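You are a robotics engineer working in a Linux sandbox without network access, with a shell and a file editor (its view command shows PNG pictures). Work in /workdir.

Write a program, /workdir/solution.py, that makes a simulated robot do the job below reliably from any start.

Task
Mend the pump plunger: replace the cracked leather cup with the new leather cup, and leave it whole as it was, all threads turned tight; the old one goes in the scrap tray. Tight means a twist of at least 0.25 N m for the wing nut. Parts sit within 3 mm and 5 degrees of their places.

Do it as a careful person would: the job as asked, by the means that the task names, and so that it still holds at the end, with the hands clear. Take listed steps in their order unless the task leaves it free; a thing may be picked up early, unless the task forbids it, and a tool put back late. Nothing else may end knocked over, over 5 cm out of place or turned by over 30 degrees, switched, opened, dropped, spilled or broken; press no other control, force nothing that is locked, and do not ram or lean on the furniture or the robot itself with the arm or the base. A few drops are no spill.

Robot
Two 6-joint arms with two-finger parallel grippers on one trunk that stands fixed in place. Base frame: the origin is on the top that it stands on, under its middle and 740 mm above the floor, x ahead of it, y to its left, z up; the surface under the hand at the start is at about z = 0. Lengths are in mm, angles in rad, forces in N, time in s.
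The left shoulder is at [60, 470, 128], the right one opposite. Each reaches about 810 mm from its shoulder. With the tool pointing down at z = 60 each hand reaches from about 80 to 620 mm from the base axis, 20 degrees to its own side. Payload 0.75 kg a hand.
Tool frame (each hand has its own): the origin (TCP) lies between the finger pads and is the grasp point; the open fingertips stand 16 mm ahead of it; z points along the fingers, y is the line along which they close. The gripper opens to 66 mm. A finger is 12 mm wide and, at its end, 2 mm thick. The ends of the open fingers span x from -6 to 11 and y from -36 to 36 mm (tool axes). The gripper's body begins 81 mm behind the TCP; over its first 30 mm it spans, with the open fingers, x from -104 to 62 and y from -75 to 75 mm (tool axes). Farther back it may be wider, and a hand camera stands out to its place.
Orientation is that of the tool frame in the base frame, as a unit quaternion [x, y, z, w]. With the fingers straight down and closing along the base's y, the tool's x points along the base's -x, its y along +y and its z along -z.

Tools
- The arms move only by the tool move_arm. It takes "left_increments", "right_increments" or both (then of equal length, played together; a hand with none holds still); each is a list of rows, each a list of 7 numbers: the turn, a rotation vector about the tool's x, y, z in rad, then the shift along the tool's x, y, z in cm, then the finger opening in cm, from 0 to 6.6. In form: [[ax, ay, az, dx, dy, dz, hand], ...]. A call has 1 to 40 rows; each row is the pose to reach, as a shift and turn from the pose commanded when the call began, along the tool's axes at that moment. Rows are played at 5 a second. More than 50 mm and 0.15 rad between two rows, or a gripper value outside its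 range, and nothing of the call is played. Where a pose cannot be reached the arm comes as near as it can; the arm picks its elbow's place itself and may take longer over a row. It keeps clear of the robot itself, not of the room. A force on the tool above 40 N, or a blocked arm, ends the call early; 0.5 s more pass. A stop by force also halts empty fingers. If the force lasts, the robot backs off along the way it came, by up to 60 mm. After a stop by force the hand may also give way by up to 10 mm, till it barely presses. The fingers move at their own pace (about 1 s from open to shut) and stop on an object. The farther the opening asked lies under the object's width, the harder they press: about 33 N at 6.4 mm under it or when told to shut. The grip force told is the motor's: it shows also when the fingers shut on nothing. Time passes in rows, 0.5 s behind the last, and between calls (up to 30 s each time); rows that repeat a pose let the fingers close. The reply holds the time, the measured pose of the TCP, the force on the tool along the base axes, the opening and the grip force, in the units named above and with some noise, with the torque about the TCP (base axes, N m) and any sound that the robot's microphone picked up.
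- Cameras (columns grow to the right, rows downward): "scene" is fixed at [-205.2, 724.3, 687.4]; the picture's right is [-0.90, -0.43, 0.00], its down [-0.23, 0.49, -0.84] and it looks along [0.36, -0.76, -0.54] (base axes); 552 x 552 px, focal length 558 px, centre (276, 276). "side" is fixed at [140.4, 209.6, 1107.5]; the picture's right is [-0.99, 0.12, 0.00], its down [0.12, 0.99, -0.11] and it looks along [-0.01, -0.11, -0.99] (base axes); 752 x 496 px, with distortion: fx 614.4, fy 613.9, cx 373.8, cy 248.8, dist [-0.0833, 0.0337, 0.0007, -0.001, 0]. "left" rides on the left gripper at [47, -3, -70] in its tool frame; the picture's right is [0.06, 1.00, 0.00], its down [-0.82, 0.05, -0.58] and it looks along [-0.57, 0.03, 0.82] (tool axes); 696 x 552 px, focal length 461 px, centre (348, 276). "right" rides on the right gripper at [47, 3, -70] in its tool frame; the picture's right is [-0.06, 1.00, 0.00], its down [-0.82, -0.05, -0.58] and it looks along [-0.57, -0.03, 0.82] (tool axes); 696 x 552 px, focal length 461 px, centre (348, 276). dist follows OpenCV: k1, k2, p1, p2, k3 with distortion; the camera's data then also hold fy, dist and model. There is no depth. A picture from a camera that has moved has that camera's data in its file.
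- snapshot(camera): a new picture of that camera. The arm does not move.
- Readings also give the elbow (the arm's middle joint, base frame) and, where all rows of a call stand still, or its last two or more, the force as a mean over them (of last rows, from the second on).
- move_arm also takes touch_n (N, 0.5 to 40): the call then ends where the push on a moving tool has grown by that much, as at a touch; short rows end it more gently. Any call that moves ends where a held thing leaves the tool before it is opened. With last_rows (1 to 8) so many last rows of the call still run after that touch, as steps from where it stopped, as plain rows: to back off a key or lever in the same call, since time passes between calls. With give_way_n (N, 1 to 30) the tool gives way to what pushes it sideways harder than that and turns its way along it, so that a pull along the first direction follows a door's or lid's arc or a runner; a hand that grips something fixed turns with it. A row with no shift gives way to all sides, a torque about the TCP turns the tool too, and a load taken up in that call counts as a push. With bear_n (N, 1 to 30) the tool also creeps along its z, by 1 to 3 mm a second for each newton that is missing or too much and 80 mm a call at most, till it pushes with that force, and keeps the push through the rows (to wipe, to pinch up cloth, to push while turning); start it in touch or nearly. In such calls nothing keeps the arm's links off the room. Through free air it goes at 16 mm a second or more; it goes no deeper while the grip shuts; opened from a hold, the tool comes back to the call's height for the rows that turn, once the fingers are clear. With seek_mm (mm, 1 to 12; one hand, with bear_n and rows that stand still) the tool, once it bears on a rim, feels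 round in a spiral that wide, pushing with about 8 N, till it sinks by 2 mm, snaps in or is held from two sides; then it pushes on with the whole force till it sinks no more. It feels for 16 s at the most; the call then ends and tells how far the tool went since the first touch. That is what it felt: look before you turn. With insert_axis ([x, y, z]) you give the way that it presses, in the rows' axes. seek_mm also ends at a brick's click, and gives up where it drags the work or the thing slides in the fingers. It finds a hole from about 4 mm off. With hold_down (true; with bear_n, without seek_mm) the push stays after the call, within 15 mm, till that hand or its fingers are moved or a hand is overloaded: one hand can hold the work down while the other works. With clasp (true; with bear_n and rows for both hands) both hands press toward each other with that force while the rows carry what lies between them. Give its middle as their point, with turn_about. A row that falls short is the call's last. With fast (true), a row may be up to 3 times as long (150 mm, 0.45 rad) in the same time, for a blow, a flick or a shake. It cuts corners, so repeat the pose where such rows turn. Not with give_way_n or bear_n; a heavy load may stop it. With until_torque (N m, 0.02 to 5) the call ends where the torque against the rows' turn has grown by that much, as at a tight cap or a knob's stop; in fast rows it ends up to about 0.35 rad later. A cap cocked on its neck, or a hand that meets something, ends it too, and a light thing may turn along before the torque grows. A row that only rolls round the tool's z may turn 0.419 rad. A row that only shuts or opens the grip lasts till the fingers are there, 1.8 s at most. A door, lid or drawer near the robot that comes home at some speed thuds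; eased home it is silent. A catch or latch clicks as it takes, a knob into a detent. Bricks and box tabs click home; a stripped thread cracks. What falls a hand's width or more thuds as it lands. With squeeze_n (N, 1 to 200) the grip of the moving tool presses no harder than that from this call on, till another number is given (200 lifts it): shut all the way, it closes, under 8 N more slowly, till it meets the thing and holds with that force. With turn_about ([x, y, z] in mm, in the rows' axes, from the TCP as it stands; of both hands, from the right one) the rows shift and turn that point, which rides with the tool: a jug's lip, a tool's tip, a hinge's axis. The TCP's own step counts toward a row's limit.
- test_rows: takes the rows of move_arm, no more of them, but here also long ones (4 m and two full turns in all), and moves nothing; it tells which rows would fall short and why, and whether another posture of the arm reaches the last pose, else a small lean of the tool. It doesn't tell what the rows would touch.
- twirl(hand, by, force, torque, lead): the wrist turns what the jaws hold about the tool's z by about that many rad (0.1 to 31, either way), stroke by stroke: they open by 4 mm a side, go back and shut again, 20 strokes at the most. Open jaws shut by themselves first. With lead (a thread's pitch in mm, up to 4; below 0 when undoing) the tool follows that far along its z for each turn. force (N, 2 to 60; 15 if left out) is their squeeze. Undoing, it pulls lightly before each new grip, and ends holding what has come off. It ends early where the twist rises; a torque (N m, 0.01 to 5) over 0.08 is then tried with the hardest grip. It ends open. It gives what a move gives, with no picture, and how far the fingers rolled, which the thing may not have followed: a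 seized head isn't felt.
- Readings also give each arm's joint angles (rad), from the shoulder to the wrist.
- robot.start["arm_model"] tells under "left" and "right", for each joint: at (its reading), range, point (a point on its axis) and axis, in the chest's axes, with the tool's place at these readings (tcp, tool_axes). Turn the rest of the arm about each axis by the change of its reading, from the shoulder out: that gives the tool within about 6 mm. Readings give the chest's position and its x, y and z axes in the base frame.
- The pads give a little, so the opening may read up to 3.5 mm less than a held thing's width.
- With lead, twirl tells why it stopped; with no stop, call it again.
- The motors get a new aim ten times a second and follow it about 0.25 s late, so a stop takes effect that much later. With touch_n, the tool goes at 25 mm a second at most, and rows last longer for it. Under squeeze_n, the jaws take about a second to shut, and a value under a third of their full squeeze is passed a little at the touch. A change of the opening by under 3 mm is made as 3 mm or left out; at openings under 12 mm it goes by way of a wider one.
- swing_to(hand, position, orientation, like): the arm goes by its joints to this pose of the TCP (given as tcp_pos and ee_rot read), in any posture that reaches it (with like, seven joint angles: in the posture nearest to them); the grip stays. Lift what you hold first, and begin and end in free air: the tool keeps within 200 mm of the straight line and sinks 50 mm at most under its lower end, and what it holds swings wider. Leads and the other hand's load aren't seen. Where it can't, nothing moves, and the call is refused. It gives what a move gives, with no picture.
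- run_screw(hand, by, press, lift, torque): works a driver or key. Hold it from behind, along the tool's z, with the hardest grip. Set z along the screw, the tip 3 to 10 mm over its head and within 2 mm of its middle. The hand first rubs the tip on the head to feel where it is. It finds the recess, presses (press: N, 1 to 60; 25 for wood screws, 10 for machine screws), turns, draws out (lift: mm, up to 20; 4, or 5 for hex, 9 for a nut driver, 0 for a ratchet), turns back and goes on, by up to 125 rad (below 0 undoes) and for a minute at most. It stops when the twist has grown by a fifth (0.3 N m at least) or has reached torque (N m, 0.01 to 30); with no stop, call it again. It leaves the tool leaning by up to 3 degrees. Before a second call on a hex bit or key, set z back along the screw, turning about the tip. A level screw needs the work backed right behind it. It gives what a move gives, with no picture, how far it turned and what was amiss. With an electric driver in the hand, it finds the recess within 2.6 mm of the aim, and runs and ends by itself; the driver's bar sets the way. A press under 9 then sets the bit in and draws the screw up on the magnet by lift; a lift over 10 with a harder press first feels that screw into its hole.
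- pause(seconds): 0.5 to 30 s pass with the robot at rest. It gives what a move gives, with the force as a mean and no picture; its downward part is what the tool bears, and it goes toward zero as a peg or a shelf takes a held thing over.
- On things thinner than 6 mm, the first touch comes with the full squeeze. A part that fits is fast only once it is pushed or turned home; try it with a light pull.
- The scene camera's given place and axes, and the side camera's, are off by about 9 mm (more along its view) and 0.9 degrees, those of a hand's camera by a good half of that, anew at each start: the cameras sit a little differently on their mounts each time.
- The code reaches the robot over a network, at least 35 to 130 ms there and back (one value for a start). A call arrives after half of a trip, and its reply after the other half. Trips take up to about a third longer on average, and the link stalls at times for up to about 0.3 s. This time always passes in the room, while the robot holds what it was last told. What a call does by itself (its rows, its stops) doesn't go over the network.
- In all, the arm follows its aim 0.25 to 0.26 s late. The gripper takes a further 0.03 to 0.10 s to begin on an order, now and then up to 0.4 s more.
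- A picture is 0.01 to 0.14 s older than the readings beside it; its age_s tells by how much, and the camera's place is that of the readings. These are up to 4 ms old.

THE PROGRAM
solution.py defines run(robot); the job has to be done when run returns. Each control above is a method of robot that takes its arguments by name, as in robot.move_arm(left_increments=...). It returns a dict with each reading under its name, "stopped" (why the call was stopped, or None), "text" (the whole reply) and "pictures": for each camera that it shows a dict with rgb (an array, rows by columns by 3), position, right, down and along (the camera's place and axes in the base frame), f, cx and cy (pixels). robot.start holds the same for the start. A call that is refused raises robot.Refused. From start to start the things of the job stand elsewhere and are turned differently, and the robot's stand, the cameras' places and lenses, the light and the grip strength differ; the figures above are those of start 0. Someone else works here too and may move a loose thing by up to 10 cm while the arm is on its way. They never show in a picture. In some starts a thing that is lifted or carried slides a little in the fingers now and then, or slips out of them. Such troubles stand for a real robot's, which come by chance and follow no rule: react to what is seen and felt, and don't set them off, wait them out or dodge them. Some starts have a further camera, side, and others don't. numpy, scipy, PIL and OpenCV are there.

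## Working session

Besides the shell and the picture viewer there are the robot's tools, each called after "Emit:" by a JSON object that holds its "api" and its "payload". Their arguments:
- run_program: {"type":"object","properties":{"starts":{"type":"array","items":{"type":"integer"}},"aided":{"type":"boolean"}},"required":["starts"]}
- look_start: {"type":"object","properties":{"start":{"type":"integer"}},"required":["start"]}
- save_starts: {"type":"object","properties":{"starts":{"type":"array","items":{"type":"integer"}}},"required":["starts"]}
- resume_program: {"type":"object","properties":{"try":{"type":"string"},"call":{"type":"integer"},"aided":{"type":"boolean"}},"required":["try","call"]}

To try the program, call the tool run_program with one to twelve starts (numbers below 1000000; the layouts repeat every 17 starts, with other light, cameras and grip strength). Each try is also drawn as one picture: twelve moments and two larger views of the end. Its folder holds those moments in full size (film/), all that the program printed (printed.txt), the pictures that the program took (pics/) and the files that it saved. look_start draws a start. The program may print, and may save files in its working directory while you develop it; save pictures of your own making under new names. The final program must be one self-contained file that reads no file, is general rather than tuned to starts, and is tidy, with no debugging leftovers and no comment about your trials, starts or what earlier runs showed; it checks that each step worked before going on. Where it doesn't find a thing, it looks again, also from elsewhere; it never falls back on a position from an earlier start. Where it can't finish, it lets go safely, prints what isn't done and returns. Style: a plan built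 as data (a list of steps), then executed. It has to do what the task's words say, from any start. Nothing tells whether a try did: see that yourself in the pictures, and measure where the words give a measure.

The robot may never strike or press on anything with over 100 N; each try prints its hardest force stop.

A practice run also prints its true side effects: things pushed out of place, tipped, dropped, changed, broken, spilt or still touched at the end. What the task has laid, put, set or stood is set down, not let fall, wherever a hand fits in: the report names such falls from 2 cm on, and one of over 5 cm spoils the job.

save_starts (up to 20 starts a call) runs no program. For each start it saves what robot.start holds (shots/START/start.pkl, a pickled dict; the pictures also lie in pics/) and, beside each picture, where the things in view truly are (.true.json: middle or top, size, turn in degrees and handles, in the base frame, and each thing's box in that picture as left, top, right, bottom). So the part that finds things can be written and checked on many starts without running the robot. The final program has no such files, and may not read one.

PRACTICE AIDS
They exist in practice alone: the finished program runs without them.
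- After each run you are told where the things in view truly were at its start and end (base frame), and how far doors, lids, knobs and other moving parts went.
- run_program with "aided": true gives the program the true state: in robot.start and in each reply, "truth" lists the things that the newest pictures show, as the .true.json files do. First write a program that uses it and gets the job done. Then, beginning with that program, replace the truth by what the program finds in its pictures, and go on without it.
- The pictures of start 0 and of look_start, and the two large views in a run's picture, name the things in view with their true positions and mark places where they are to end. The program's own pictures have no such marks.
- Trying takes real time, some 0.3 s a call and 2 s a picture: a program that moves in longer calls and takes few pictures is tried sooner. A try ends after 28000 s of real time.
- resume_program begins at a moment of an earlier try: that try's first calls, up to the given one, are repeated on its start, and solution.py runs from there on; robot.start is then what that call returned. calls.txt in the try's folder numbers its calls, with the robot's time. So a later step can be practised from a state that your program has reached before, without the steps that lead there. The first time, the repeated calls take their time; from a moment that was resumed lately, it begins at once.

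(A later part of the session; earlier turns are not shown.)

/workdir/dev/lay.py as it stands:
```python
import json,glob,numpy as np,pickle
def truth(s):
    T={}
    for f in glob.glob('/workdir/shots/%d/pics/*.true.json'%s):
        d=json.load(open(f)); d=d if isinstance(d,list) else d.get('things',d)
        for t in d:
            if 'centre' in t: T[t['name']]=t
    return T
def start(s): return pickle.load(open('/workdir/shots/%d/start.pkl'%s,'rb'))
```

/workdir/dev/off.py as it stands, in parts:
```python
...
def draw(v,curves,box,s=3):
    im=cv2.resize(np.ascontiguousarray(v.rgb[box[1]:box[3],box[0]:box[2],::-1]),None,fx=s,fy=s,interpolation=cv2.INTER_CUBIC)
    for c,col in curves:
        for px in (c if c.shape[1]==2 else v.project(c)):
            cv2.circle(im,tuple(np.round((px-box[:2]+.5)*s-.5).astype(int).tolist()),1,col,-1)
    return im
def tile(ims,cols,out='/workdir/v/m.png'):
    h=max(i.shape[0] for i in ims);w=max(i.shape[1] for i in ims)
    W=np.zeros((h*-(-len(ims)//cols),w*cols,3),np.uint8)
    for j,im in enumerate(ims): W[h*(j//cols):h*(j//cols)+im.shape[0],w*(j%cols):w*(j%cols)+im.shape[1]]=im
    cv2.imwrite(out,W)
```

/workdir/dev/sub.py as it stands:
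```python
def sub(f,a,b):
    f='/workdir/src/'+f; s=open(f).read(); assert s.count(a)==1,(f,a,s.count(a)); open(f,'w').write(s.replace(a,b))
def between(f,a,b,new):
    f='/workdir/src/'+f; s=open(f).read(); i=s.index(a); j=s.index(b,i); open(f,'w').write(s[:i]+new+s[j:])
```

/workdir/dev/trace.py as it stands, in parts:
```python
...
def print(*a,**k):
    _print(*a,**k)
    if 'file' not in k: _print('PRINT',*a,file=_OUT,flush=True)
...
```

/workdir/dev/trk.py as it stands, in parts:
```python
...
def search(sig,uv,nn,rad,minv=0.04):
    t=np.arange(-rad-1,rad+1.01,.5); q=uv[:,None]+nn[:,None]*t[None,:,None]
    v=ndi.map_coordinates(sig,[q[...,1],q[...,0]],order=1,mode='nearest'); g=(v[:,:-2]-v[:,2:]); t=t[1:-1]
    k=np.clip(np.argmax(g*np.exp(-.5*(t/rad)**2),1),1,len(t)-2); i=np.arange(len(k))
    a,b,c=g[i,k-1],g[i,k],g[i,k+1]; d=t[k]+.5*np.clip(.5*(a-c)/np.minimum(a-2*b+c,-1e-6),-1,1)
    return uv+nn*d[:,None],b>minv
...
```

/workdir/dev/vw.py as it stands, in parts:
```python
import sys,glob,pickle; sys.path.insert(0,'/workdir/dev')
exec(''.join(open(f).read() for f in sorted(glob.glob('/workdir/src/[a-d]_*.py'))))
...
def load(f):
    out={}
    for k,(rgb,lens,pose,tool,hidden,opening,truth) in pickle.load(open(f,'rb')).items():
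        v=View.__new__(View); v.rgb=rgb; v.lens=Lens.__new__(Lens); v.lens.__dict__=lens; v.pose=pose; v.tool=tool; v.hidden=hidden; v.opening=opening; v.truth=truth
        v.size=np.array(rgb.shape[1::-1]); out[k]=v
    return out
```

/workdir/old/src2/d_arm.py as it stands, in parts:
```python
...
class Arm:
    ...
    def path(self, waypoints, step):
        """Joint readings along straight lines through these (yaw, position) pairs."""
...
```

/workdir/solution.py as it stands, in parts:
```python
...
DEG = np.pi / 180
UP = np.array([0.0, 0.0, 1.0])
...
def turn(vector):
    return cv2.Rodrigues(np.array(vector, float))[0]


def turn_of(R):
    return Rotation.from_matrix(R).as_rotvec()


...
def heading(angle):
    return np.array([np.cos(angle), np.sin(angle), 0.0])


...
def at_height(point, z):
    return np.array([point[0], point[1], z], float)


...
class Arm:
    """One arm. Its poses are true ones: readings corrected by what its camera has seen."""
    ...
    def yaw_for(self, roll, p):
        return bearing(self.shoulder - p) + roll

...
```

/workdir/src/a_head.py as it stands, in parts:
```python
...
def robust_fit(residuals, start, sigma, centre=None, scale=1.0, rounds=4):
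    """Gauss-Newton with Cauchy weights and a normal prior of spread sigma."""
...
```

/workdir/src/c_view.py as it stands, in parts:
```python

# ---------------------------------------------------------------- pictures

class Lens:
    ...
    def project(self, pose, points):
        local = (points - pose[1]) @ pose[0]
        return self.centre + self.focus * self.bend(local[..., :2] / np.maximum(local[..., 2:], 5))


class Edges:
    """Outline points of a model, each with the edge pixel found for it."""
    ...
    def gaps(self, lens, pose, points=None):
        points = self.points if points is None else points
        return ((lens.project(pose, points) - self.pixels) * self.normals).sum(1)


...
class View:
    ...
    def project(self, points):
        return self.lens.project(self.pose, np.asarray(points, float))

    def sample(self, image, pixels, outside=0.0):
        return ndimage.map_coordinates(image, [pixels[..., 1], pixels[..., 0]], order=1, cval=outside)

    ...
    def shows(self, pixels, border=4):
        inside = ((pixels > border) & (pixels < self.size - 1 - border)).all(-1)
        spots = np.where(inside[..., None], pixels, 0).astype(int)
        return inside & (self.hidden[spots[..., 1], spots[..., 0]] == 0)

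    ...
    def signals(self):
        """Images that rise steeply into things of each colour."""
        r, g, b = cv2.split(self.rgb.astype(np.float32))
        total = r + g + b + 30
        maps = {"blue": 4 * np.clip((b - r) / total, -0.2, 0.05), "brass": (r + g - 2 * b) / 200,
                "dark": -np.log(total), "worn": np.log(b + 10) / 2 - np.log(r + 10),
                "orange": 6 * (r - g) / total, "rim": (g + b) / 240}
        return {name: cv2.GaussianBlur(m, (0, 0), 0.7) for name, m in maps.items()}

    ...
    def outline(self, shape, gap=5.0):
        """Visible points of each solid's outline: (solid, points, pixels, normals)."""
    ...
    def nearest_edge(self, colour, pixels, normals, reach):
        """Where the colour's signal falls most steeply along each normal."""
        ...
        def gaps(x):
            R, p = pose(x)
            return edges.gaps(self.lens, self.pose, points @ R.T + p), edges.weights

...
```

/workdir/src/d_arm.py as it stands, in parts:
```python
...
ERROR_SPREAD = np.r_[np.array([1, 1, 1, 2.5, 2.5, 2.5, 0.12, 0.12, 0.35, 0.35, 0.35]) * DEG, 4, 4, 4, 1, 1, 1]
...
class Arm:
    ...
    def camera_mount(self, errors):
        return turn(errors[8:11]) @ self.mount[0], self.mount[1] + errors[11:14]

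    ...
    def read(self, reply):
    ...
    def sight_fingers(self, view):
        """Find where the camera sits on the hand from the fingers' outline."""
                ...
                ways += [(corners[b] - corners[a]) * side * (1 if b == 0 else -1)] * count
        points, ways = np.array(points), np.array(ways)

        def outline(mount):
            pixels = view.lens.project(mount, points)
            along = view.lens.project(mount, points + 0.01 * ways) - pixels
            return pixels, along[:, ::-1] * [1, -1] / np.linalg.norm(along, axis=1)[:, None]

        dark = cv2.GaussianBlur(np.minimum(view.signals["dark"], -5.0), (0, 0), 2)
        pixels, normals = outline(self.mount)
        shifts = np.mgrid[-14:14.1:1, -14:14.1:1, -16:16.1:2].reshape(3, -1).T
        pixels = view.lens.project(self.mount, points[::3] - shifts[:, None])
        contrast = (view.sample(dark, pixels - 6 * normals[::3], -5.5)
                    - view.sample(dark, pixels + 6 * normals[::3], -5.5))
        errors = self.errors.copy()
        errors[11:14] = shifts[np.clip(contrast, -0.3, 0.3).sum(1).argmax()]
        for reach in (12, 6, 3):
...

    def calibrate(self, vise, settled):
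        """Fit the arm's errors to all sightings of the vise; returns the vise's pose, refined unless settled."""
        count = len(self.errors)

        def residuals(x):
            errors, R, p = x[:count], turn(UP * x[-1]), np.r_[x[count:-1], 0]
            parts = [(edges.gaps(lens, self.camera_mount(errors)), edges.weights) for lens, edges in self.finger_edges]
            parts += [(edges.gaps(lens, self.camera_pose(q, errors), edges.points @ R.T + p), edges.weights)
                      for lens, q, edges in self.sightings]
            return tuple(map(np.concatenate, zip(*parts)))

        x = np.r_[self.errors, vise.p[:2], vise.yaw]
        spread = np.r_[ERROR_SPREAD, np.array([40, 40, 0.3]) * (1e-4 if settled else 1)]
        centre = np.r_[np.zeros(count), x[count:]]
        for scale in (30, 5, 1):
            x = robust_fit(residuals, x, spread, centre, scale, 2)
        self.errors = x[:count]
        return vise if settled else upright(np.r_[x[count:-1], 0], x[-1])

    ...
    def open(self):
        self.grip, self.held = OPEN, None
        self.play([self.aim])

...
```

Emit:
{"api": "save_starts", "payload": {"starts": [120,121,122,123,124,125,126,127,128,129,130,131,132,133,134,135,136,137,138,139]}}

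```text
shots/120: start.pkl, pics/000_scene.true.json, pics/000_right.true.json, pics/000_left.true.json, pics/000_side.true.json
shots/121: start.pkl, pics/000_scene.true.json, pics/000_right.true.json, pics/000_left.true.json, pics/000_side.true.json
shots/122: start.pkl, pics/000_scene.true.json, pics/000_right.true.json, pics/000_left.true.json, pics/000_side.true.json
shots/123: start.pkl, pics/000_scene.true.json, pics/000_right.true.json, pics/000_left.true.json, pics/000_side.true.json
shots/124: start.pkl, pics/000_scene.true.json, pics/000_right.true.json, pics/000_left.true.json, pics/000_side.true.json
shots/125: start.pkl, pics/000_scene.true.json, pics/000_right.true.json, pics/000_left.true.json, pics/000_side.true.json
shots/126: start.pkl, pics/000_scene.true.json, pics/000_right.true.json, pics/000_left.true.json, pics/000_side.true.json
shots/127: start.pkl, pics/000_scene.true.json, pics/000_right.true.json, pics/000_left.true.json, pics/000_side.true.json
shots/128: start.pkl, pics/000_scene.true.json, pics/000_right.true.json, pics/000_left.true.json, pics/000_side.true.json
shots/129: start.pkl, pics/000_scene.true.json, pics/000_right.true.json, pics/000_left.true.json, pics/000_side.true.json
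shots/130: start.pkl, pics/000_scene.true.json, pics/000_right.true.json, pics/000_left.true.json, pics/000_side.true.json
shots/131: start.pkl, pics/000_scene.true.json, pics/000_right.true.json, pics/000_left.true.json, pics/000_side.true.json
shots/132: start.pkl, pics/000_scene.true.json, pics/000_right.true.json, pics/000_left.true.json, pics/000_side.true.json
shots/133: start.pkl, pics/000_scene.true.json, pics/000_right.true.json, pics/000_left.true.json, pics/000_side.true.json
shots/134: start.pkl, pics/000_scene.true.json, pics/000_right.true.json, pics/000_left.true.json, pics/000_side.true.json
shots/135: start.pkl, pics/000_scene.true.json, pics/000_right.true.json, pics/000_left.true.json, pics/000_side.true.json
shots/136: start.pkl, pics/000_scene.true.json, pics/000_right.true.json, pics/000_left.true.json, pics/000_side.true.json
shots/137: start.pkl, pics/000_scene.true.json, pics/000_right.true.json, pics/000_left.true.json, pics/000_side.true.json
shots/138: start.pkl, pics/000_scene.true.json, pics/000_right.true.json, pics/000_left.true.json, pics/000_side.true.json
shots/139: start.pkl, pics/000_scene.true.json, pics/000_right.true.json, pics/000_left.true.json, pics/000_side.true.json
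```

Emit:
{"api": "save_starts", "payload": {"starts": [140,141,142,143,144,145,146,147,148,149,150,151,152,153,154,155,156,157,158,159]}}

```text
shots/140: start.pkl, pics/000_scene.true.json, pics/000_right.true.json, pics/000_left.true.json, pics/000_side.true.json
shots/141: start.pkl, pics/000_scene.true.json, pics/000_right.true.json, pics/000_left.true.json, pics/000_side.true.json
shots/142: start.pkl, pics/000_scene.true.json, pics/000_right.true.json, pics/000_left.true.json, pics/000_side.true.json
shots/143: start.pkl, pics/000_scene.true.json, pics/000_right.true.json, pics/000_left.true.json, pics/000_side.true.json
shots/144: start.pkl, pics/000_scene.true.json, pics/000_right.true.json, pics/000_left.true.json, pics/000_side.true.json
shots/145: start.pkl, pics/000_scene.true.json, pics/000_right.true.json, pics/000_left.true.json, pics/000_side.true.json
shots/146: start.pkl, pics/000_scene.true.json, pics/000_right.true.json, pics/000_left.true.json, pics/000_side.true.json
shots/147: start.pkl, pics/000_scene.true.json, pics/000_right.true.json, pics/000_left.true.json, pics/000_side.true.json
shots/148: start.pkl, pics/000_scene.true.json, pics/000_right.true.json, pics/000_left.true.json, pics/000_side.true.json
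shots/149: start.pkl, pics/000_scene.true.json, pics/000_right.true.json, pics/000_left.true.json, pics/000_side.true.json
shots/150: start.pkl, pics/000_scene.true.json, pics/000_right.true.json, pics/000_left.true.json, pics/000_side.true.json
shots/151: start.pkl, pics/000_scene.true.json, pics/000_right.true.json, pics/000_left.true.json, pics/000_side.true.json
shots/152: start.pkl, pics/000_scene.true.json, pics/000_right.true.json, pics/000_left.true.json, pics/000_side.true.json
shots/153: start.pkl, pics/000_scene.true.json, pics/000_right.true.json, pics/000_left.true.json, pics/000_side.true.json
shots/154: start.pkl, pics/000_scene.true.json, pics/000_right.true.json, pics/000_left.true.json, pics/000_side.true.json
shots/155: start.pkl, pics/000_scene.true.json, pics/000_right.true.json, pics/000_left.true.json, pics/000_side.true.json
shots/156: start.pkl, pics/000_scene.true.json, pics/000_right.true.json, pics/000_left.true.json, pics/000_side.true.json
shots/157: start.pkl, pics/000_scene.true.json, pics/000_right.true.json, pics/000_left.true.json, pics/000_side.true.json
shots/158: start.pkl, pics/000_scene.true.json, pics/000_right.true.json, pics/000_left.true.json, pics/000_side.true.json
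shots/159: start.pkl, pics/000_scene.true.json, pics/000_right.true.json, pics/000_left.true.json, pics/000_side.true.json
```

```bash
cd /workdir && cat > dev/ft.py <<'E'
import sys,os,glob,time; sys.path.insert(0,'/workdir/dev')
from lay import *
import cv2
ns={}; exec(''.join(open(f).read() for f in sorted(glob.glob('/workdir/src/*.py'))),ns)
np.set_printoptions(precision=1,suppress=True,linewidth=200)
class R: pass
S=sorted(int(s) for s in os.listdir('/workdir/shots'))
E=[];t0=time.time();bad=[]
for s in S:
    r=R(); r.start=start(s)
    for side in('left','right'):
        a=ns['Arm'](r,side); v=ns['View'](r.start['pictures'][side]); a.sight_fingers(v)
        if not a.finger_edges: print(s,side,'NONE'); bad.append((s,side,v,a)); continue
        lens,e=a.finger_edges[0]; g=e.gaps(lens,a.camera_mount(a.errors)); n=(abs(g)<1).sum()
        E.append(np.r_[a.errors[8:11]*57.3,a.errors[11:14]@a.mount[0],n])
        if n<95: print(s,side,n,E[-1]); bad.append((s,side,v,a))
E=np.array(E); print(len(E),'mean',E.mean(0),'std',E.std(0),'min',E.min(0),'max',E.max(0),'t',(time.time()-t0)/len(E))
from off import draw,tile
ims=[]
for s,side,v,a in bad[:12]:
    v.pose=a.camera_mount(a.errors)
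    pts=np.vstack([np.linspace(c[i],c[i+1],30) for c in ns['fingers'](66) for i in range(3)])
    im=draw(v,[(pts,(0,255,0))],np.array([0,100,696,552]),1); cv2.putText(im,'%d %s'%(s,side),(3,14),0,.5,(0,255,255),1); ims.append(im)
if ims: tile(ims,3)
E
python3 dev/ft.py
```

```text
12 left 94 [-0.5 -0.1  0.1  2.9  0.6  5.1 94. ]
15 left 94 [-0.6 -0.1  0.4  0.8  1.2 -4.5 94. ]
100 left 85 [ 0.4 -0.1  0.7 -1.6  4.5  4.8 85. ]
103 left 88 [ 0.3 -0.1 -0.2 -2.5  0.8  0.8 88. ]
106 right 83 [ 0.2  0.1 -0.3 -3.1  1.6  0.8 83. ]
122 left NONE
123 right 94 [ 0.4  0.1  0.2 -8.8 -0.5  8.1 94. ]
127 right 85 [ 0.3  0.2 -0.3 -1.6  3.4  4.4 85. ]
130 left 90 [-0.3 -0.3  0.4 -1.1  2.7  1.1 90. ]
137 left 85 [-0.   0.   0.2 -2.8  0.1 -9.6 85. ]
140 right 85 [-0.3  0.1 -0.4 -7.1  4.8 -2.5 85. ]
141 right 88 [-0.2 -0.4 -0.  -1.   3.4 -0.2 88. ]
148 left NONE
157 right NONE
151 mean [ -0.   -0.   -0.    0.    0.1  -1.1 109.7] std [0.3 0.2 0.3 3.5 2.9 6.1 8.6] min [ -0.7  -0.7  -0.8  -9.8  -7.8 -12.6  83. ] max [  0.7   0.6   1.    7.5   6.7  14.8 116. ] t 0.0744865509058466
```

View /workdir/v/m.png

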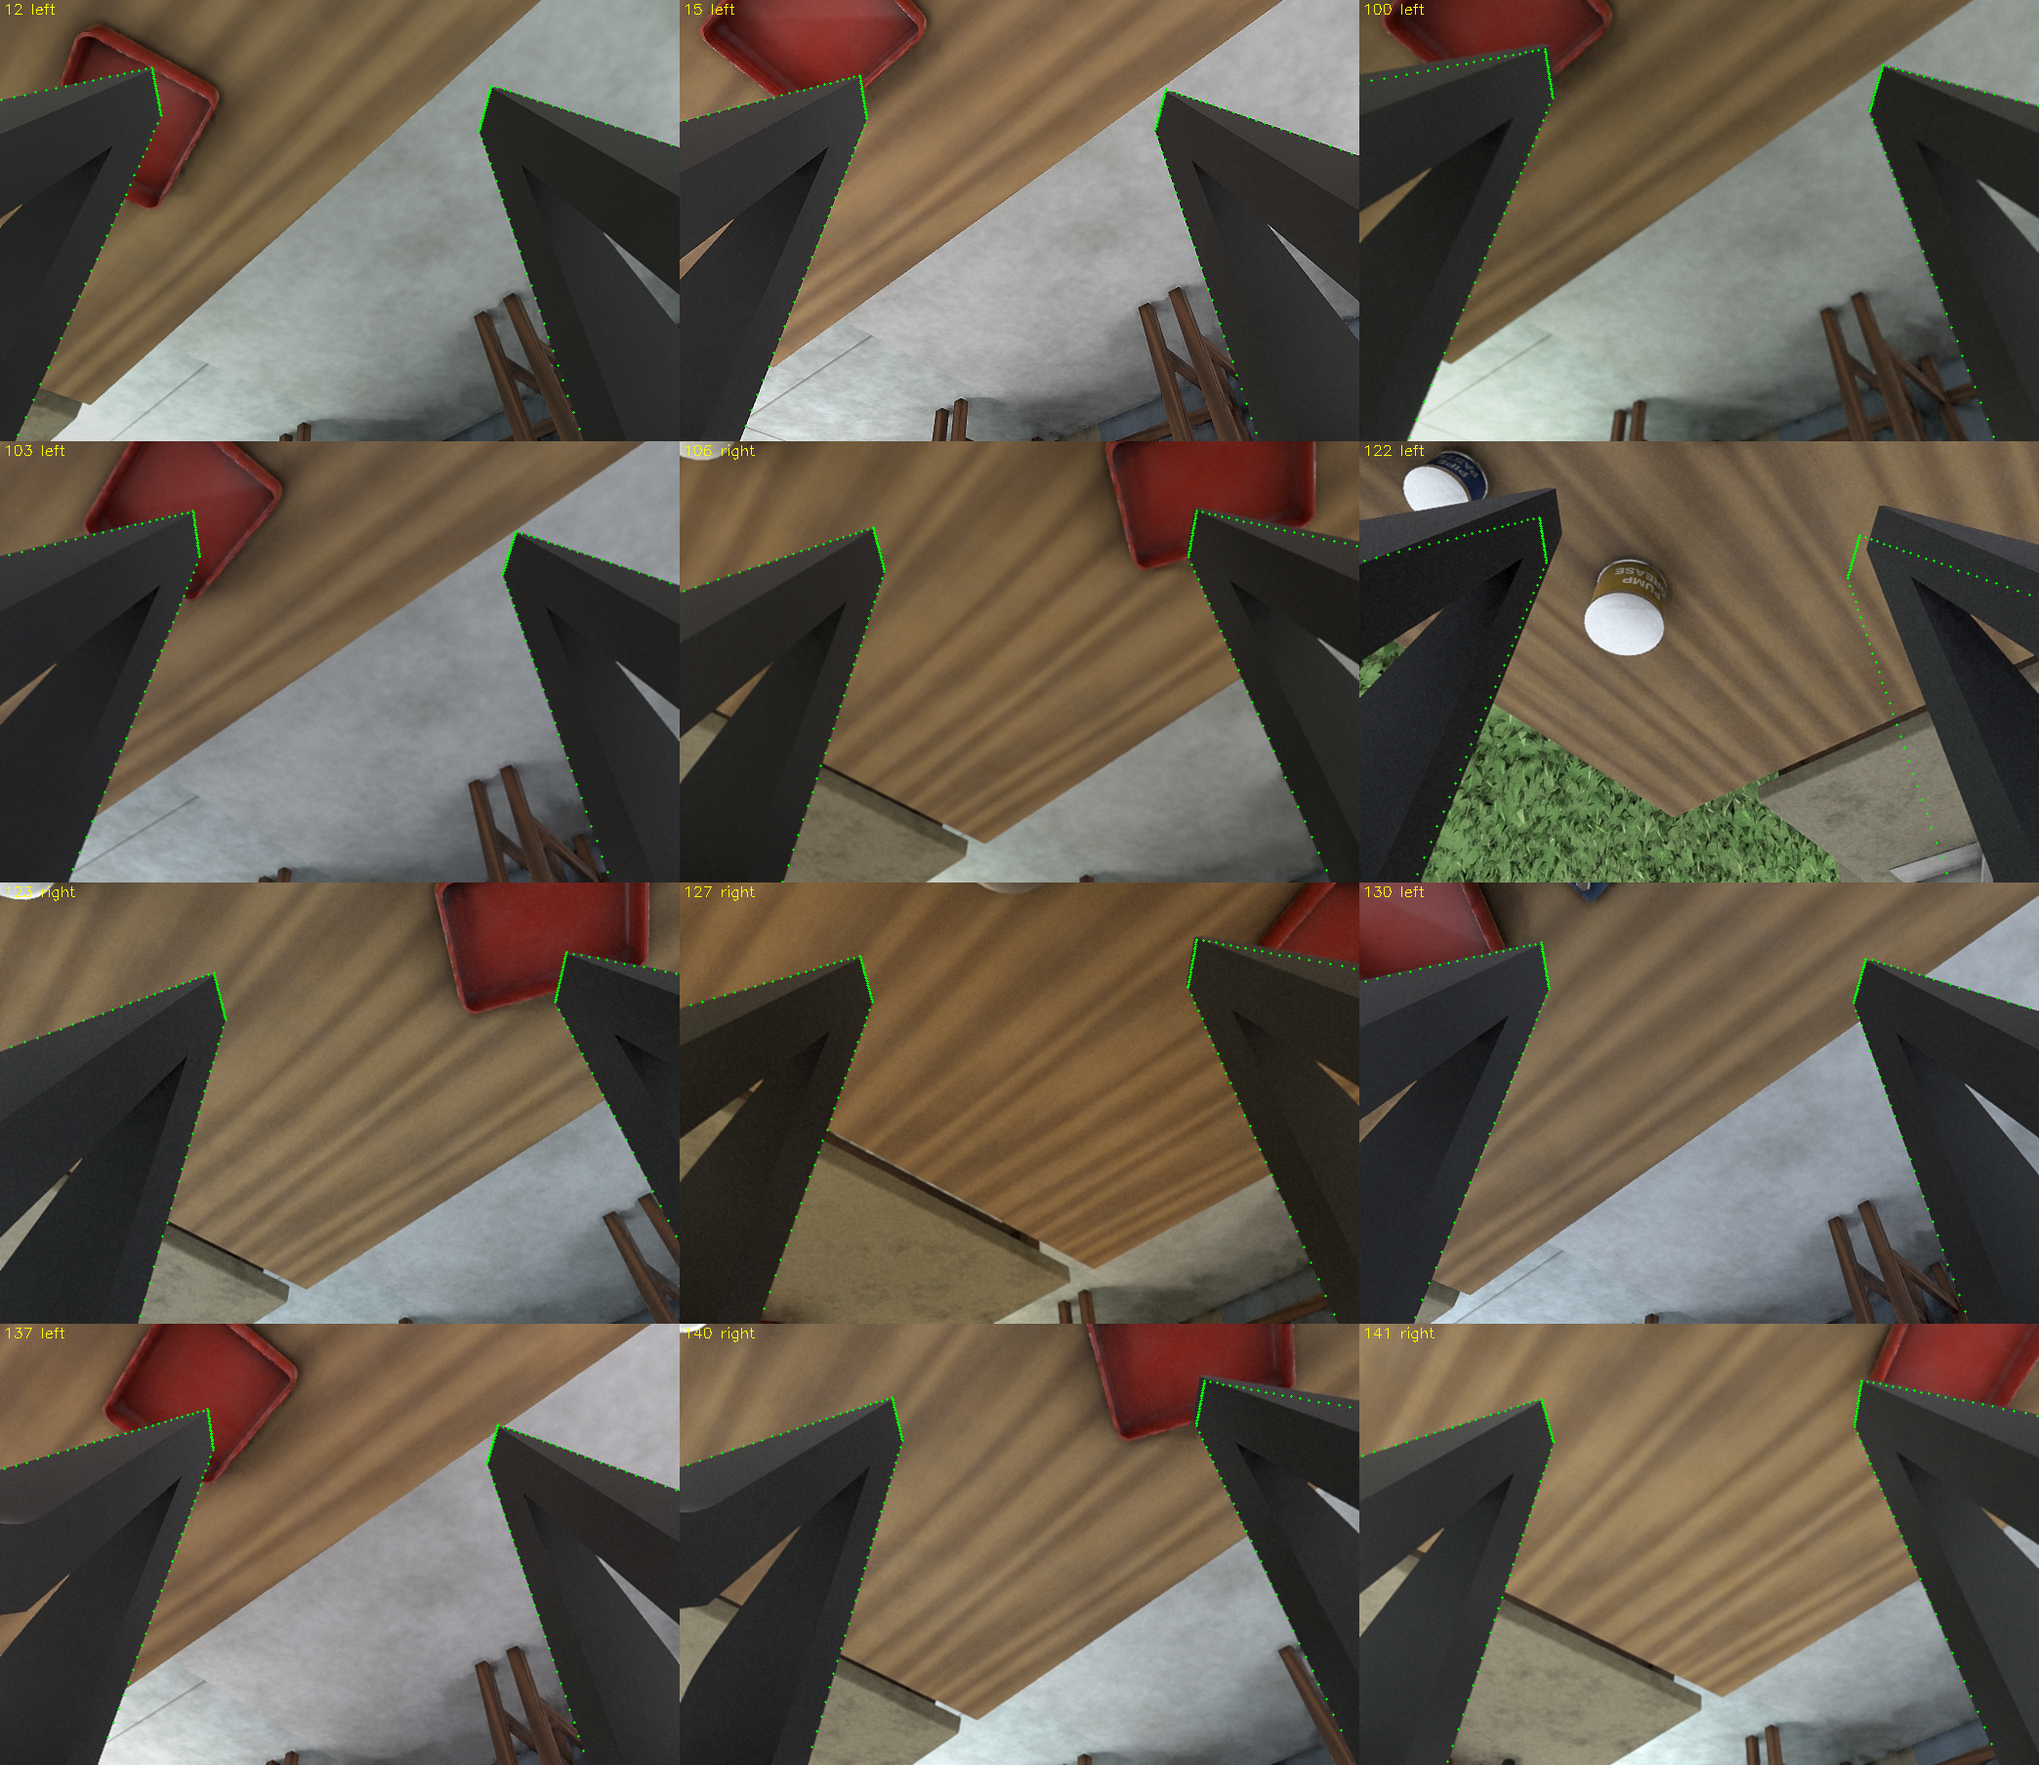

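```bash
cd /workdir && cp -r src old/src_019 && cat > /tmp/e.py <<'E'
import sys; sys.path.insert(0,'/workdir/dev')
from sub import *
sub('c_view.py','''                "orange": 6 * (r - g) / total, "rim": (g + b) / 240}''','''                "orange": 6 * (r - g) / total, "rim": (g + b) / 240,
                "finger": (np.min([r, g, b], 0) - 2 * np.max([r, g, b], 0)) / 150}''')
between('d_arm.py','        dark = cv2.GaussianBlur(np.minimum(view.signals["dark"]','    def calibrate(self, vise, settled)','''        signal = cv2.GaussianBlur(view.signals["finger"], (0, 0), 2)
        pixels, normals = outline(self.mount)
        shifts = np.mgrid[-14:14.1:1, -14:14.1:1, -22:22.1:2].reshape(3, -1).T @ self.mount[0].T
        pixels = view.lens.project(self.mount, points[::3] - shifts[:, None])
        inside, outside = (view.sample(signal, pixels + width * normals[::3], np.nan) for width in (-6, 6))
        errors = self.errors.copy()
        errors[11:14] = shifts[np.nansum(np.clip(inside - outside, -0.5, 0.5), 1).argmax()]
        for reach in (12, 6, 3):
            pixels, normals = outline(self.camera_mount(errors))
            pixels, good = view.nearest_edge("finger", pixels, normals, reach)
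            good &= view.shows(pixels)
            edges = Edges(points[good], pixels[good], normals[good], None, len(points))
            errors = robust_fit(lambda e: (edges.gaps(view.lens, self.camera_mount(e)), edges.weights),
                                errors, ERROR_SPREAD, np.zeros(len(errors)), reach / 4)
        if np.sum(abs(edges.gaps(view.lens, self.camera_mount(errors))) < 1) > 0.78 * len(points):
            self.finger_edges.append((view.lens, edges))
            self.errors[8:14] = errors[8:14]

''')
E
python3 /tmp/e.py; sed -i 's/if n<95/if n<103/' dev/ft.py; python3 dev/ft.py
```

```text
154 mean [ -0.   -0.1   0.    0.1   0.2  -1.2 114.3] std [0.3 0.2 0.3 3.5 2.9 6.1 2.4] min [ -0.7  -0.8  -0.8  -9.6  -7.8 -12.7 105. ] max [  0.7   0.6   1.    7.5   6.7  14.7 116. ] t 0.09513453694133016
```

```bash
cd /workdir && cat > dev/ft2.py <<'E'
import sys,os,glob,time,pickle; sys.path.insert(0,'/workdir/dev')
import cv2, numpy as np
ns={}; exec(''.join(open(f).read() for f in sorted(glob.glob('/workdir/src/*.py'))),ns)
np.set_printoptions(precision=2,suppress=True,linewidth=200)
class R: pass
for run in sorted(glob.glob('/workdir/runs/019_*')):
    rec=pickle.load(open(run+'/rec.pkl','rb')); r=R(); r.start=rec[0][2]; E={};none=0
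    for i,(name,kw,rep) in enumerate(rec[:130]):
        for side,p in (rep.get('pictures') or {}).items():
            if side in('left','right') and rep.get(side+'_opening',66)>65 and (i==0 or name=='snapshot'):
                if side+'_opening' not in rep: continue
                a=ns['Arm'](r,side); a.opening=rep[side+'_opening']; v=ns['View']({**p,'rgb':cv2.imdecode(p['rgb'],1)}); a.sight_fingers(v)
                if not a.finger_edges: none+=1; continue
                E.setdefault(side,[]).append(np.r_[a.errors[8:11]*57.3,a.errors[11:14]])
    for side,e in E.items():
        if len(e)>2: print(run[-11:],side,len(e),'none',none,np.mean(e,0),'range',np.ptp(e,axis=0))
E
python3 dev/ft2.py
```

```text
(no output)
```

```bash
cd /workdir && python3 - <<'E'
import re
s=open('dev/ft2.py').read()
s=s.replace("""        for side,p in (rep.get('pictures') or {}).items():
            if side in('left','right') and rep.get(side+'_opening',66)>65 and (i==0 or name=='snapshot'):
                if side+'_opening' not in rep: continue
                a=ns['Arm'](r,side); a.opening=rep[side+'_opening'];""","""        op.update({k:v for k,v in rep.items() if k.endswith('_opening')})
        for side,p in (rep.get('pictures') or {}).items():
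            if side in('left','right') and op[side+'_opening']>65 and (i==0 or name=='snapshot'):
                a=ns['Arm'](r,side); a.opening=op[side+'_opening'];""").replace("none=0\n","none=0;op={}\n").replace("rec[:130]","rec[:260]")
open('dev/ft2.py','w').write(s)
E
python3 dev/ft2.py
```

```text
/019_start1 right 19 none 1 [-0.47 -0.22  1.02 -2.55 -0.98 12.3 ] range [0.12 0.13 0.06 0.23 0.21 0.48]
/019_start1 left 6 none 1 [-0.41 -0.09 -0.13 -0.98  6.01  2.95] range [0.11 0.1  0.09 0.15 0.23 0.09]
019_start10 right 21 none 1 [-0.07  0.04 -0.01 -9.17  4.2   9.24] range [0.04 0.06 0.02 0.09 0.07 0.17]
019_start11 right 8 none 0 [ 0.23 -0.1   0.36  5.8   1.51 -8.72] range [0.04 0.07 0.03 0.09 0.1  0.08]
019_start12 right 20 none 2 [-0.2   0.46  0.07 -0.05  0.4  -3.07] range [0.21 0.2  0.08 0.38 0.4  0.41]
019_start12 left 5 none 2 [-0.51 -0.07  0.06 -3.19  3.02  3.67] range [0.07 0.08 0.04 0.1  0.14 0.06]
019_start13 right 22 none 0 [-0.03  0.17  0.2   9.17  1.99 -0.44] range [0.08 0.08 0.04 0.16 0.15 0.22]
019_start16 right 24 none 0 [-0.04  0.55  0.48 -3.84 -1.63 -1.24] range [0.1  0.11 0.07 0.3  0.22 0.39]
/019_start2 right 6 none 3 [ 0.02 -0.17  0.56 -1.31 -1.92 -4.67] range [0.08 0.04 0.11 0.1  0.23 0.1 ]
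/019_start2 left 23 none 3 [ 0.08 -0.05 -0.26 -0.78 -0.63 -1.23] range [0.11 0.1  0.1  0.23 0.23 0.32]
/019_start5 right 22 none 0 [ 0.18 -0.11  0.11  3.07  0.31 -2.66] range [0.08 0.08 0.03 0.12 0.16 0.22]
/019_start6 right 6 none 0 [-0.08 -0.28  0.5   0.52  0.51 -1.98] range [0.1  0.09 0.08 0.11 0.25 0.17]
/019_start6 left 22 none 0 [-0.53 -0.03  0.52  4.13 -4.51 -0.5 ] range [0.05 0.11 0.06 0.27 0.13 0.39]
/019_start7 right 20 none 1 [-0.13  0.07  0.25  5.94  5.72 -7.66] range [0.12 0.14 0.08 0.23 0.29 0.18]
/019_start7 left 5 none 1 [-0.26 -0.16 -0.8   2.23  0.95 -6.11] range [0.11 0.15 0.06 0.23 0.21 0.13]
/019_start8 right 22 none 4 [ 0.27  0.01 -0.08  5.98  2.92 -6.85] range [0.09 0.08 0.15 0.19 0.31 0.37]
/019_start8 left 5 none 4 [-0.03  0.16 -0.54 -4.87 -3.27  1.82] range [0.04 0.12 0.13 0.14 0.21 0.12]
/019_start9 right 24 none 0 [ 0.41  0.05 -0.03  1.07 -5.9  10.76] range [0.1  0.08 0.08 0.18 0.18 0.35]
```

```bash
cd /workdir && grep -n "fit the new cup" runs/019_start2/out.txt | head -2; awk '/=== .* fit the new cup/{f=1} f' runs/019_start2/out.txt | cut -c1-330 | head -50; python3 - <<'E'
import sys; sys.path.insert(0,'/workdir/dev')
from lay import *
import os
rows=[]
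for s in sorted(int(s) for s in os.listdir('shots')):
    T=truth(s); st=start(s)
    sh=[np.array(st['arm_model'][k]['point'])[1]+st['chest position'] for k in('left','right')]
    o=[s,s%17]
    for n in('new leather cup','scrap tray','wing nut'):
        if n in T:
            p=np.array(T[n]['centre'][:2]); d=[np.hypot(*(p-x[:2])) for x in sh]
            o.append('%s (%d,%d) L%d R%d'%(n[:5],*p,*d))
    rows.append(o+['sh (%d,%d,%d)'%tuple(sh[0])])
for o in sorted(rows,key=lambda o:o[1]):
    if o[1]==2 or o[0]<17: print(*o)
E
```

```text
159:=== #163 fit the new cup t=280.5
177:PRINT Trying to fit the new cup: the fingers came down on something.
=== #163 fit the new cup t=280.5
#163-163 able [[105.1  334.04  18.38]] -> [L]  
#163-163 able [[156.5   95.76 185.  ]] -> [L]  
#163   route right via [ 220. -215.  325.] to [ 230. -300.  325.] roll 0.00 gaps 37..37..56 stretch 0.77
#163-164 park [R] -> None [ 226.3 -300.4  329.5] roll -0.00 F[4. 3. 3.] Mz -0.04 op 66.1 
#164-164 able [[105.1  334.04  18.38]] -> [L]  
#164-164 park [R] -> None [ 226.3 -300.4  329.5] roll -0.00 F[4. 3. 3.] Mz -0.04 op 66.1 
#164   route left via [167. 318. 329.] to [105. 334.  62.] roll 0.52 gaps 56..-61..-23 stretch 0.32
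#165 move_arm t=288.6 left hand out of reach, approached as far as the arm can: row 16 (row 16: the arm would meet the robot's body; short by 9.0 mm and 0.0 rad)
#166-166 spot [new cup, [view], [105.1  334.04  -0.12], 120] -> Fit([105.29 335.19   0.12] yaw 0 tilt 0.0 sh 0.66)   TRUE [105.0, 339.0] z0.0 yaw -173.0 tilt 0
#167 move_arm t=289.6 left hand out of reach, approached as far as the arm can: row 1 (row 1: the arm would meet the robot's body; short by 23.0 mm and 0.017 rad)
#168 move_arm t=290.4 left hand out of reach, approached as far as the arm can: row 1 (row 1: the arm would meet the robot's body; short by 22.0 mm and 0.017 rad)
#169 move_arm t=291.2 left hand out of reach, approached as far as the arm can: row 1 (row 1: the arm would meet the robot's body; short by 22.0 mm and 0.017 rad)
#170 move_arm t=292.1 left hand out of reach, approached as far as the arm can: row 1 (row 1: the arm would meet the robot's body; short by 21.0 mm and 0.017 rad)
#171 move_arm t=292.9 left hand out of reach, approached as far as the arm can: row 1 (row 1: the arm would meet the robot's body; short by 20.0 mm and 0.0 rad)
#172 move_arm t=293.7 left hand out of reach, approached as far as the arm can: row 1 (row 1: the arm would meet the robot's body; short by 19.0 mm and 0.0 rad)
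#173 move_arm t=294.5 left hand out of reach, approached as far as the arm can: row 1 (row 1: the arm would meet the robot's body; short by 19.0 mm and 0.0 rad)
#166-174 reach_down [L, 2.41, [105.29 335.19  18.62]] TROUBLE the fingers came down on something
PRINT Trying to fit the new cup: the fingers came down on something.
#174-174 recover [] -> None  
#174-174 able [[105.29 335.19  18.62]] -> [L]  
#174-174 able [[156.5   95.76 185.  ]] -> [L]  
#174-174 park [R] -> None [ 226.3 -300.4  329.5] roll -0.00 F[4. 3. 3.] Mz -0.04 op 66.1 
#174-174 able [[105.29 335.19  18.62]] -> [L]  
#174-174 park [R] -> None [ 226.3 -300.4  329.5] roll -0.00 F[4. 3. 3.] Mz -0.04 op 66.1 
#174   route left via [116. 307. 149.] to [105. 335.  62.] roll -0.52 gaps 5..-59..-24 stretch 0.32
#176-176 spot [new cup, [view], [105.29 335.19   0.12], 120] -> None   TRUE [105.0, 339.0] z0.0 yaw -173.0 tilt 0
#178-178 spot [new cup, [view, view], [105.29 335.19   0.  ], 200] -> Fit([ 90.43 318.18   0.08] yaw -0 tilt 0.0 sh 0.80)   TRUE [105.0, 339.0] z0.0 yaw -173.0 tilt 0
#178-178 able [[ 90.43 318.18  18.58]] -> [L]  
#178-178 park [R] -> None [ 226.3 -300.4  329.5] roll -0.00 F[4. 3. 3.] Mz -0.04 op 66.1 
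#178   route left via [109. 299. 191.] to [ 90. 318.  62.] roll -0.26 gaps -3..-54..-12 stretch 0.34
#180-180 spot [new cup, [view], [ 90.43 318.18   0.08], 120] -> None   TRUE [105.0, 339.0] z0.0 yaw -173.0 tilt 0
#182-182 spot [new cup, [view, view], [ 90.43 318.18   0.  ], 200] -> None   TRUE [105.0, 339.0] z0.0 yaw -173.0 tilt 0
#182-182 spot [new cup, [view, view], [200.   0.   0.], 750] -> None   TRUE [105.0, 339.0] z0.0 yaw -173.0 tilt 0
#182-182 park [R] -> None [ 226.3 -300.4  329.5] roll -0.00 F[4. 3. 3.] Mz -0.04 op 66.1 
#182   route left via [160. 303. 240.] to [214. 314. 240.] roll -2.38 gaps -22..-24..31 stretch 0.63
#182-183 face [L, [ 90.43 318.18   0.  ], 0, 240] -> None [227.6 261.6 306.8] roll -2.28 F[-2.  3. -3.] Mz 0.04 op 65.5 
#184-184 spot [new cup, [view], [ 90.43 318.18   0.  ], 200] -> None   TRUE [105.0, 339.0] z0.0 yaw -173.0 tilt 0
#184-184 spot [new cup, [view], [200.   0.   0.], 750] -> None   TRUE [105.0, 339.0] z0.0 yaw -173.0 tilt 0
#184-184 park [R] -> None [ 226.3 -300.4  329.5] roll -0.00 F[4. 3. 3.] Mz -0.04 op 66.1 
#184   route left via [122. 169. 307.] to [ -2. 236. 240.] roll 2.56 gaps 70..32..32 stretch 0.65
#184-186 face [L, [ 90.43 318.18   0.  ], 2.10, 240] -> None [ 26.5 208.9 274.5] roll 2.42 F[-1. -4.  4.] Mz -0.01 op 65.5 
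#187-187 spot [new cup, [view], [ 90.43 318.18   0.  ], 200] -> None   TRUE [105.0, 339.0] z0.0 yaw -173.0 tilt 0
#187-187 spot [new cup, [view], [200.   0.   0.], 750] -> None   TRUE [105.0, 339.0] z0.0 yaw -173.0 tilt 0
#187-187 park [R] -> None [ 226.3 -300.4  329.5] roll -0.00 F[4. 3. 3.] Mz -0.04 op 66.1 
#187   route left via [117. 243. 325.] to [207. 278. 240.] roll -2.56 gaps 57..38..42 stretch 0.65
#187-189 face [L, [ 90.43 318.18   0.  ], -2.10, 240] -> None [197.9 257.8 266.9] roll -2.47 F[ 3. -5.  3.] Mz 0.04 op 65.5 
#190-190 spot [new cup, [view], [ 90.43 318.18   0.  ], 200] -> None   TRUE [105.0, 339.0] z0.0 yaw -173.0 tilt 0
#190-190 spot [new cup, [view], [200.   0.   0.], 750] -> None   TRUE [105.0, 339.0] z0.0 yaw -173.0 tilt 0
#190-190 park [R] -> None [ 226.3 -300.4  329.5] roll -0.00 F[4. 3. 3.] Mz -0.04 op 66.1 
0 0 new l (84,110) L360 R580 scrap (294,-137) L650 R407 wing  (184,42) L445 R526 sh (60,469,127)
1 1 new l (100,168) L304 R639 scrap (365,-41) L595 R526 wing  (184,-28) L513 R458 sh (60,470,127)
2 2 new l (105,339) L138 R810 wing  (160,100) L383 R578 sh (60,470,128)
104 2 new l (105,339) L138 R810 wing  (160,100) L383 R578 sh (59,470,128)
121 2 new l (105,339) L138 R810 wing  (160,100) L383 R578 sh (60,470,127)
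138 2 new l (105,339) L138 R810 wing  (160,100) L383 R578 sh (60,470,128)
155 2 new l (105,339) L138 R810 wing  (160,100) L383 R578 sh (60,469,128)
3 3 new l (144,72) L406 R548 scrap (268,295) L271 R792 wing  (170,184) L306 R663 sh (60,470,128)
4 4 new l (95,64) L407 R535 scrap (343,-11) L557 R539 wing  (184,-28) L513 R459 sh (60,470,127)
5 5 new l (253,-188) L685 R341 scrap (387,-88) L646 R502 wing  (219,-64) L557 R436 sh (59,470,128)
6 6 new l (134,239) L242 R712 wing  (160,100) L383 R578 sh (60,469,128)
7 7 new l (101,184) L288 R655 scrap (345,-232) L757 R371 wing  (184,-28) L513 R459 sh (60,470,128)
8 8 new l (341,15) L534 R560 scrap (440,-185) L757 R475 wing  (255,-99) L601 R419 sh (60,469,128)
9 9 new l (458,-53) L657 R576 scrap (66,-196) L665 R274 wing  (184,-42) L526 R445 sh (60,469,128)
10 10 new l (309,31) L504 R559 scrap (90,-226) L696 R245 wing  (184,-42) L526 R445 sh (60,469,128)
11 11 new l (113,76) L397 R548 scrap (357,-174) L709 R419 wing  (255,-28) L534 R483 sh (59,469,128)
12 12 new l (259,164) L365 R664 scrap (417,-66) L644 R539 wing  (184,-28) L513 R458 sh (60,470,127)
13 13 new l (384,-306) L840 R363 scrap (104,-140) L611 R332 wing  (240,-255) L747 R280 sh (60,470,128)
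14 14 new l (337,23) L525 R565 scrap (106,-244) L715 R230 wing  (184,-42) L526 R445 sh (59,470,127)
15 15 new l (202,96) L400 R583 scrap (359,-87) L632 R485 wing  (184,-28) L513 R459 sh (60,470,128)
16 16 new l (294,-166) L677 R383 scrap (133,-263) L736 R219 wing  (184,-42) L526 R445 sh (60,470,127)
```

```bash
cd /workdir && for r in runs/01[5-9]_*; do grep -H -B3 -A1 "left the tool" $r/out.txt | grep -v "  cal\| park \| able " | cut -c1-250 | sed 's/runs.//; s/.out.txt//' ; done | head -60
```

```text
017_start3-#71-72 grip [L, wing nut] -> None rod+[ -0.5  -0.1 177.9] roll -1.56 F[ 3. -7.  1.] Mz 0.02 op 21.3 
017_start3-#72-73 spin [3.14] -> None rod+[ -0.    0.3 178.8] roll 1.57 F[ 4. -7.  0.] Mz -0.04 op 21.3 
017_start3-#73-74 thread_holds [L] -> False rod+[  0.    0.1 183.8] roll 1.57 F[  1.  -1. -12.] Mz -0.02 op 20.0 
017_start3:#75 move_arm t=135.3 stopped in row 4 (left hand): the held thing left the tool; the commanded pose is now the measured one
017_start3-#74-75 lift [L, wing nut, Fit([177.2  183.57 163.81] yaw 45 tilt 0.0 sh 0.00)] TROUBLE the wing nut left the fingers
--
017_start3-#118-121 reach_down [L, 1.96, [177.16 183.48 140.5 ]] -> None rod+[ -0.3  -0.6 139.6] roll 0.00 F[ 1. -1.  3.] Mz -0.04 op 65.8 
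017_start3-#121-122 grip [L, follower plate] -> None rod+[  0.2  -0.7 138.2] roll 0.00 F[-0. -0.  5.] Mz -0.01 op 43.8 
017_start3:#123 move_arm t=213.4 stopped in row 6 (left hand): the held thing left the tool; the commanded pose is now the measured one
017_start3-#122-123 lift [L, follower plate, Fit([177.16 183.48 122.  ] yaw 0 tilt 0.0 sh 0.00)] TROUBLE the follower plate left the fingers
--
017_start3-#258-259 spin [-3.14] -> None rod+[  0.7   0.5 177.7] roll -1.56 F[1. 3. 6.] Mz 0.05 op 21.3 
017_start3-#259-260 thread_holds [L] -> False rod+[  0.6   0.1 182.9] roll -1.55 F[  0.  -2. -12.] Mz -0.03 op 19.8 
017_start3-PRINT Trying to start the wing nut on its thread: the wing nut has not taken the thread.
017_start3:#261 move_arm t=424.3 stopped in row 4 (left hand): the held thing left the tool; the commanded pose is now the measured one
017_start3-#260-261 recover [] TROUBLE the wing nut left the fingers
017_start4-#73-74 grip [R, wing nut] -> None rod+[ -0.6  -0.1 180.8] roll -2.49 F[ 0.  1. -0.] Mz -0.03 op 20.7 
017_start4-#74-75 spin [3.14] -> None rod+[ -0.1  -0.7 181.7] roll 0.64 F[ 0. -2.  1.] Mz -0.04 op 20.5 
017_start4-#75-76 thread_holds [R] -> False rod+[ -0.2  -0.9 185.6] roll 0.64 F[-2. -7. -8.] Mz -0.04 op 19.1 
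017_start4:#77 move_arm t=128.3 stopped in row 4 (right hand): the held thing left the tool; the commanded pose is now the measured one
017_start4-#76-77 lift [R, wing nut, Fit([175.94 -27.05 165.57] yaw 135 tilt 0.0 sh 0.00)] TROUBLE the wing nut left the fingers
018_start4-#233-234 grip [R, wing nut] -> None [ 240.3 -150.4   16.1] roll -1.08 F[2. 2. 6.] Mz 0.00 op 21.4 
018_start4-#234-235 lift [R, wing nut, Fit([ 240.27 -149.45   -0.35] yaw 22 tilt 0.0 sh 0.92)] -> None [ 239.8 -149.6   63.4] roll -1.08 F[ 1.  2. -4.] Mz 0.01 op 21.4 Fit([ 0.09  0.   16.45] yaw 157 tilt 0.2 sh 1.00)
018_start4-#235   route right via [196. -85. 220.] to [151. -20. 212.] roll 1.52 gaps 32..11..11 stretch 0.89
018_start4:#236 move_arm t=353.1 heard: thud|stopped in row 7 (right hand): the held thing left the tool; the commanded pose is now the measured one
018_start4-#235-236 put_on_stud [R, 1.57, 3.50] TROUBLE the wing nut left the fingers
019_start10-#297-298 spin [-0.03] -> None rod+[  0.5   1.9 213.1] roll 0.57 F[ 0. -4. -2.] Mz 0.03 op 66.0 
019_start10-#298-299 spin [-0.03] -> None rod+[  0.4   1.4 213.2] roll 0.54 F[-2. -8. -3.] Mz -0.01 op 66.0 
019_start10-#299-306 reach_down [R, -1.30, [173.66 -35.29 176.  ]] -> None rod+[ -0.1  -0.3 175.8] roll 0.53 F[1. 1. 3.] Mz 0.01 op 66.0 
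019_start10:#308 move_arm t=490.9 stopped in row 1 (right hand): the held thing left the tool; the commanded pose is now the measured one
019_start10:#307-308 spin [-0.04] -> stopped in row 1 (right hand): the held thing left the tool; the commanded pose is now the measured one rod+[ -0.5  -0.6 172.8] roll 0.49 F[0. 1. 1.] Mz -0.07 op 20.4 
019_start10-#308-309 spin [-0.04] -> None rod+[ -0.5  -0.6 172.8] roll 0.46 F[2. 4. 6.] Mz 0.05 op 20.2 
019_start12-#202-202 spot [collar, [view], [ 190.77 -218.64   -1.69], 120] -> Fit([ 191.01 -217.84   -2.12] yaw -0 tilt 0.0 sh 0.74)   TRUE [193.0, -222.0] z0.0 yaw 130.0 tilt 0
019_start12-#202-206 reach_down [R, -2.05, [ 191.01 -217.84   16.38]] -> None [ 191.3 -218.5   16.4] roll 0.00 F[ 0. -0. -2.] Mz -0.04 op 66.0 
019_start12-#206-207 grip [R, collar] -> None [ 191.  -218.2   16.4] roll 0.01 F[ 0.  2. -1.] Mz 0.06 op 23.3 
019_start12:#208 move_arm t=350.7 stopped in row 7 (right hand): the held thing left the tool; the commanded pose is now the measured one
019_start12-#207-208 lift [R, collar, Fit([ 191.01 -217.84   -2.12] yaw -0 tilt 0.0 sh 0.74)] TROUBLE the collar left the fingers
019_start16-#77-77 parking [[R], [181.41 -40.73   0.  ]] -> [  70. -120.    0.]  
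019_start16-#77   route right via [126. -80. 220.] to [  70. -120.   62.] roll 1.57 gaps 16..15..37 stretch 0.62
019_start16:#78 move_arm t=133.5 stopped in row 14 (right hand): the held thing left the tool; the commanded pose is now the measured one
019_start16-#77-78 set_down [R, [  70. -120.    0.]] TROUBLE the wing nut left the fingers
019_start8-#99-100 lift [R, collar, Fit([257.01 -93.63 138.  ] yaw 0 tilt 0.0 sh 0.00)] -> None rod+[  1.9   0.2 207.2] roll 0.01 F[-1. -0. -4.] Mz 0.05 op 23.2 Fit([ 0.62  0.   18.49] yaw -0 tilt 0.2 sh 1.00)
019_start8-#100-100 parking [[R], [257.01 -93.63   0.  ]] -> [ 160. -260.    0.]  
019_start8-#100   route right via [ 209. -177.  207.] to [ 160. -260.   62.] roll -0.52 gaps 3..3..3 stretch 0.44
019_start8:#101 move_arm t=187.5 heard: thud|stopped in row 15 (right hand): the held thing left the tool; the commanded pose is now the measured one
019_start8-#100-101 set_down [R, [ 160. -260.    0.]] TROUBLE the collar left the fingers
```

```bash
cd /workdir && cat > dev/x1.py <<'E'
def run(robot):
    import re
    arm=Arm(robot,'left'); R0,p0=arm.read_pose
    print(np.round(arm.limits,2).tolist(), arm.upper,arm.fore,arm.hand, arm.shoulder)
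    def test(yaw,p,lean):
        R=np.column_stack([heading(yaw), heading(yaw - np.pi / 2), -UP])@turn([0,-lean,0])
        rows=[]
        for q in (at_height(p,200),p):
            rows.append([float(v) for v in (*turn_of(R0.T@R),*(R0.T@(q-p0)/10),6.6)])
        try: t=robot.test_rows(left_increments=rows)['text']
        except robot.Refused as e: return 'REF'
        global last; last=t
        m=re.search(r'row 2: ([^;]*); short by ([\d.]+) mm',t)
        return '  . ' if not m else '%s%3d'%('B' if 'body' in m.group(1) else 'J',float(m.group(2)))
    for lean in (0,-0.2,0.2):
      print('lean',lean)
      for d in (120,138,155,175):
        p=at_height(arm.shoulder+heading(-71*DEG)*d,18)
        print(d,' '.join(test(arm.yaw_for(r,p),p,lean) for r in (0,0.26,0.52,1.0,1.57,2.1,2.7,-0.52,-1.57)))
    print(last)
E
cat src/*.py dev/x1.py > solution.py
```

```text
(no output)
```

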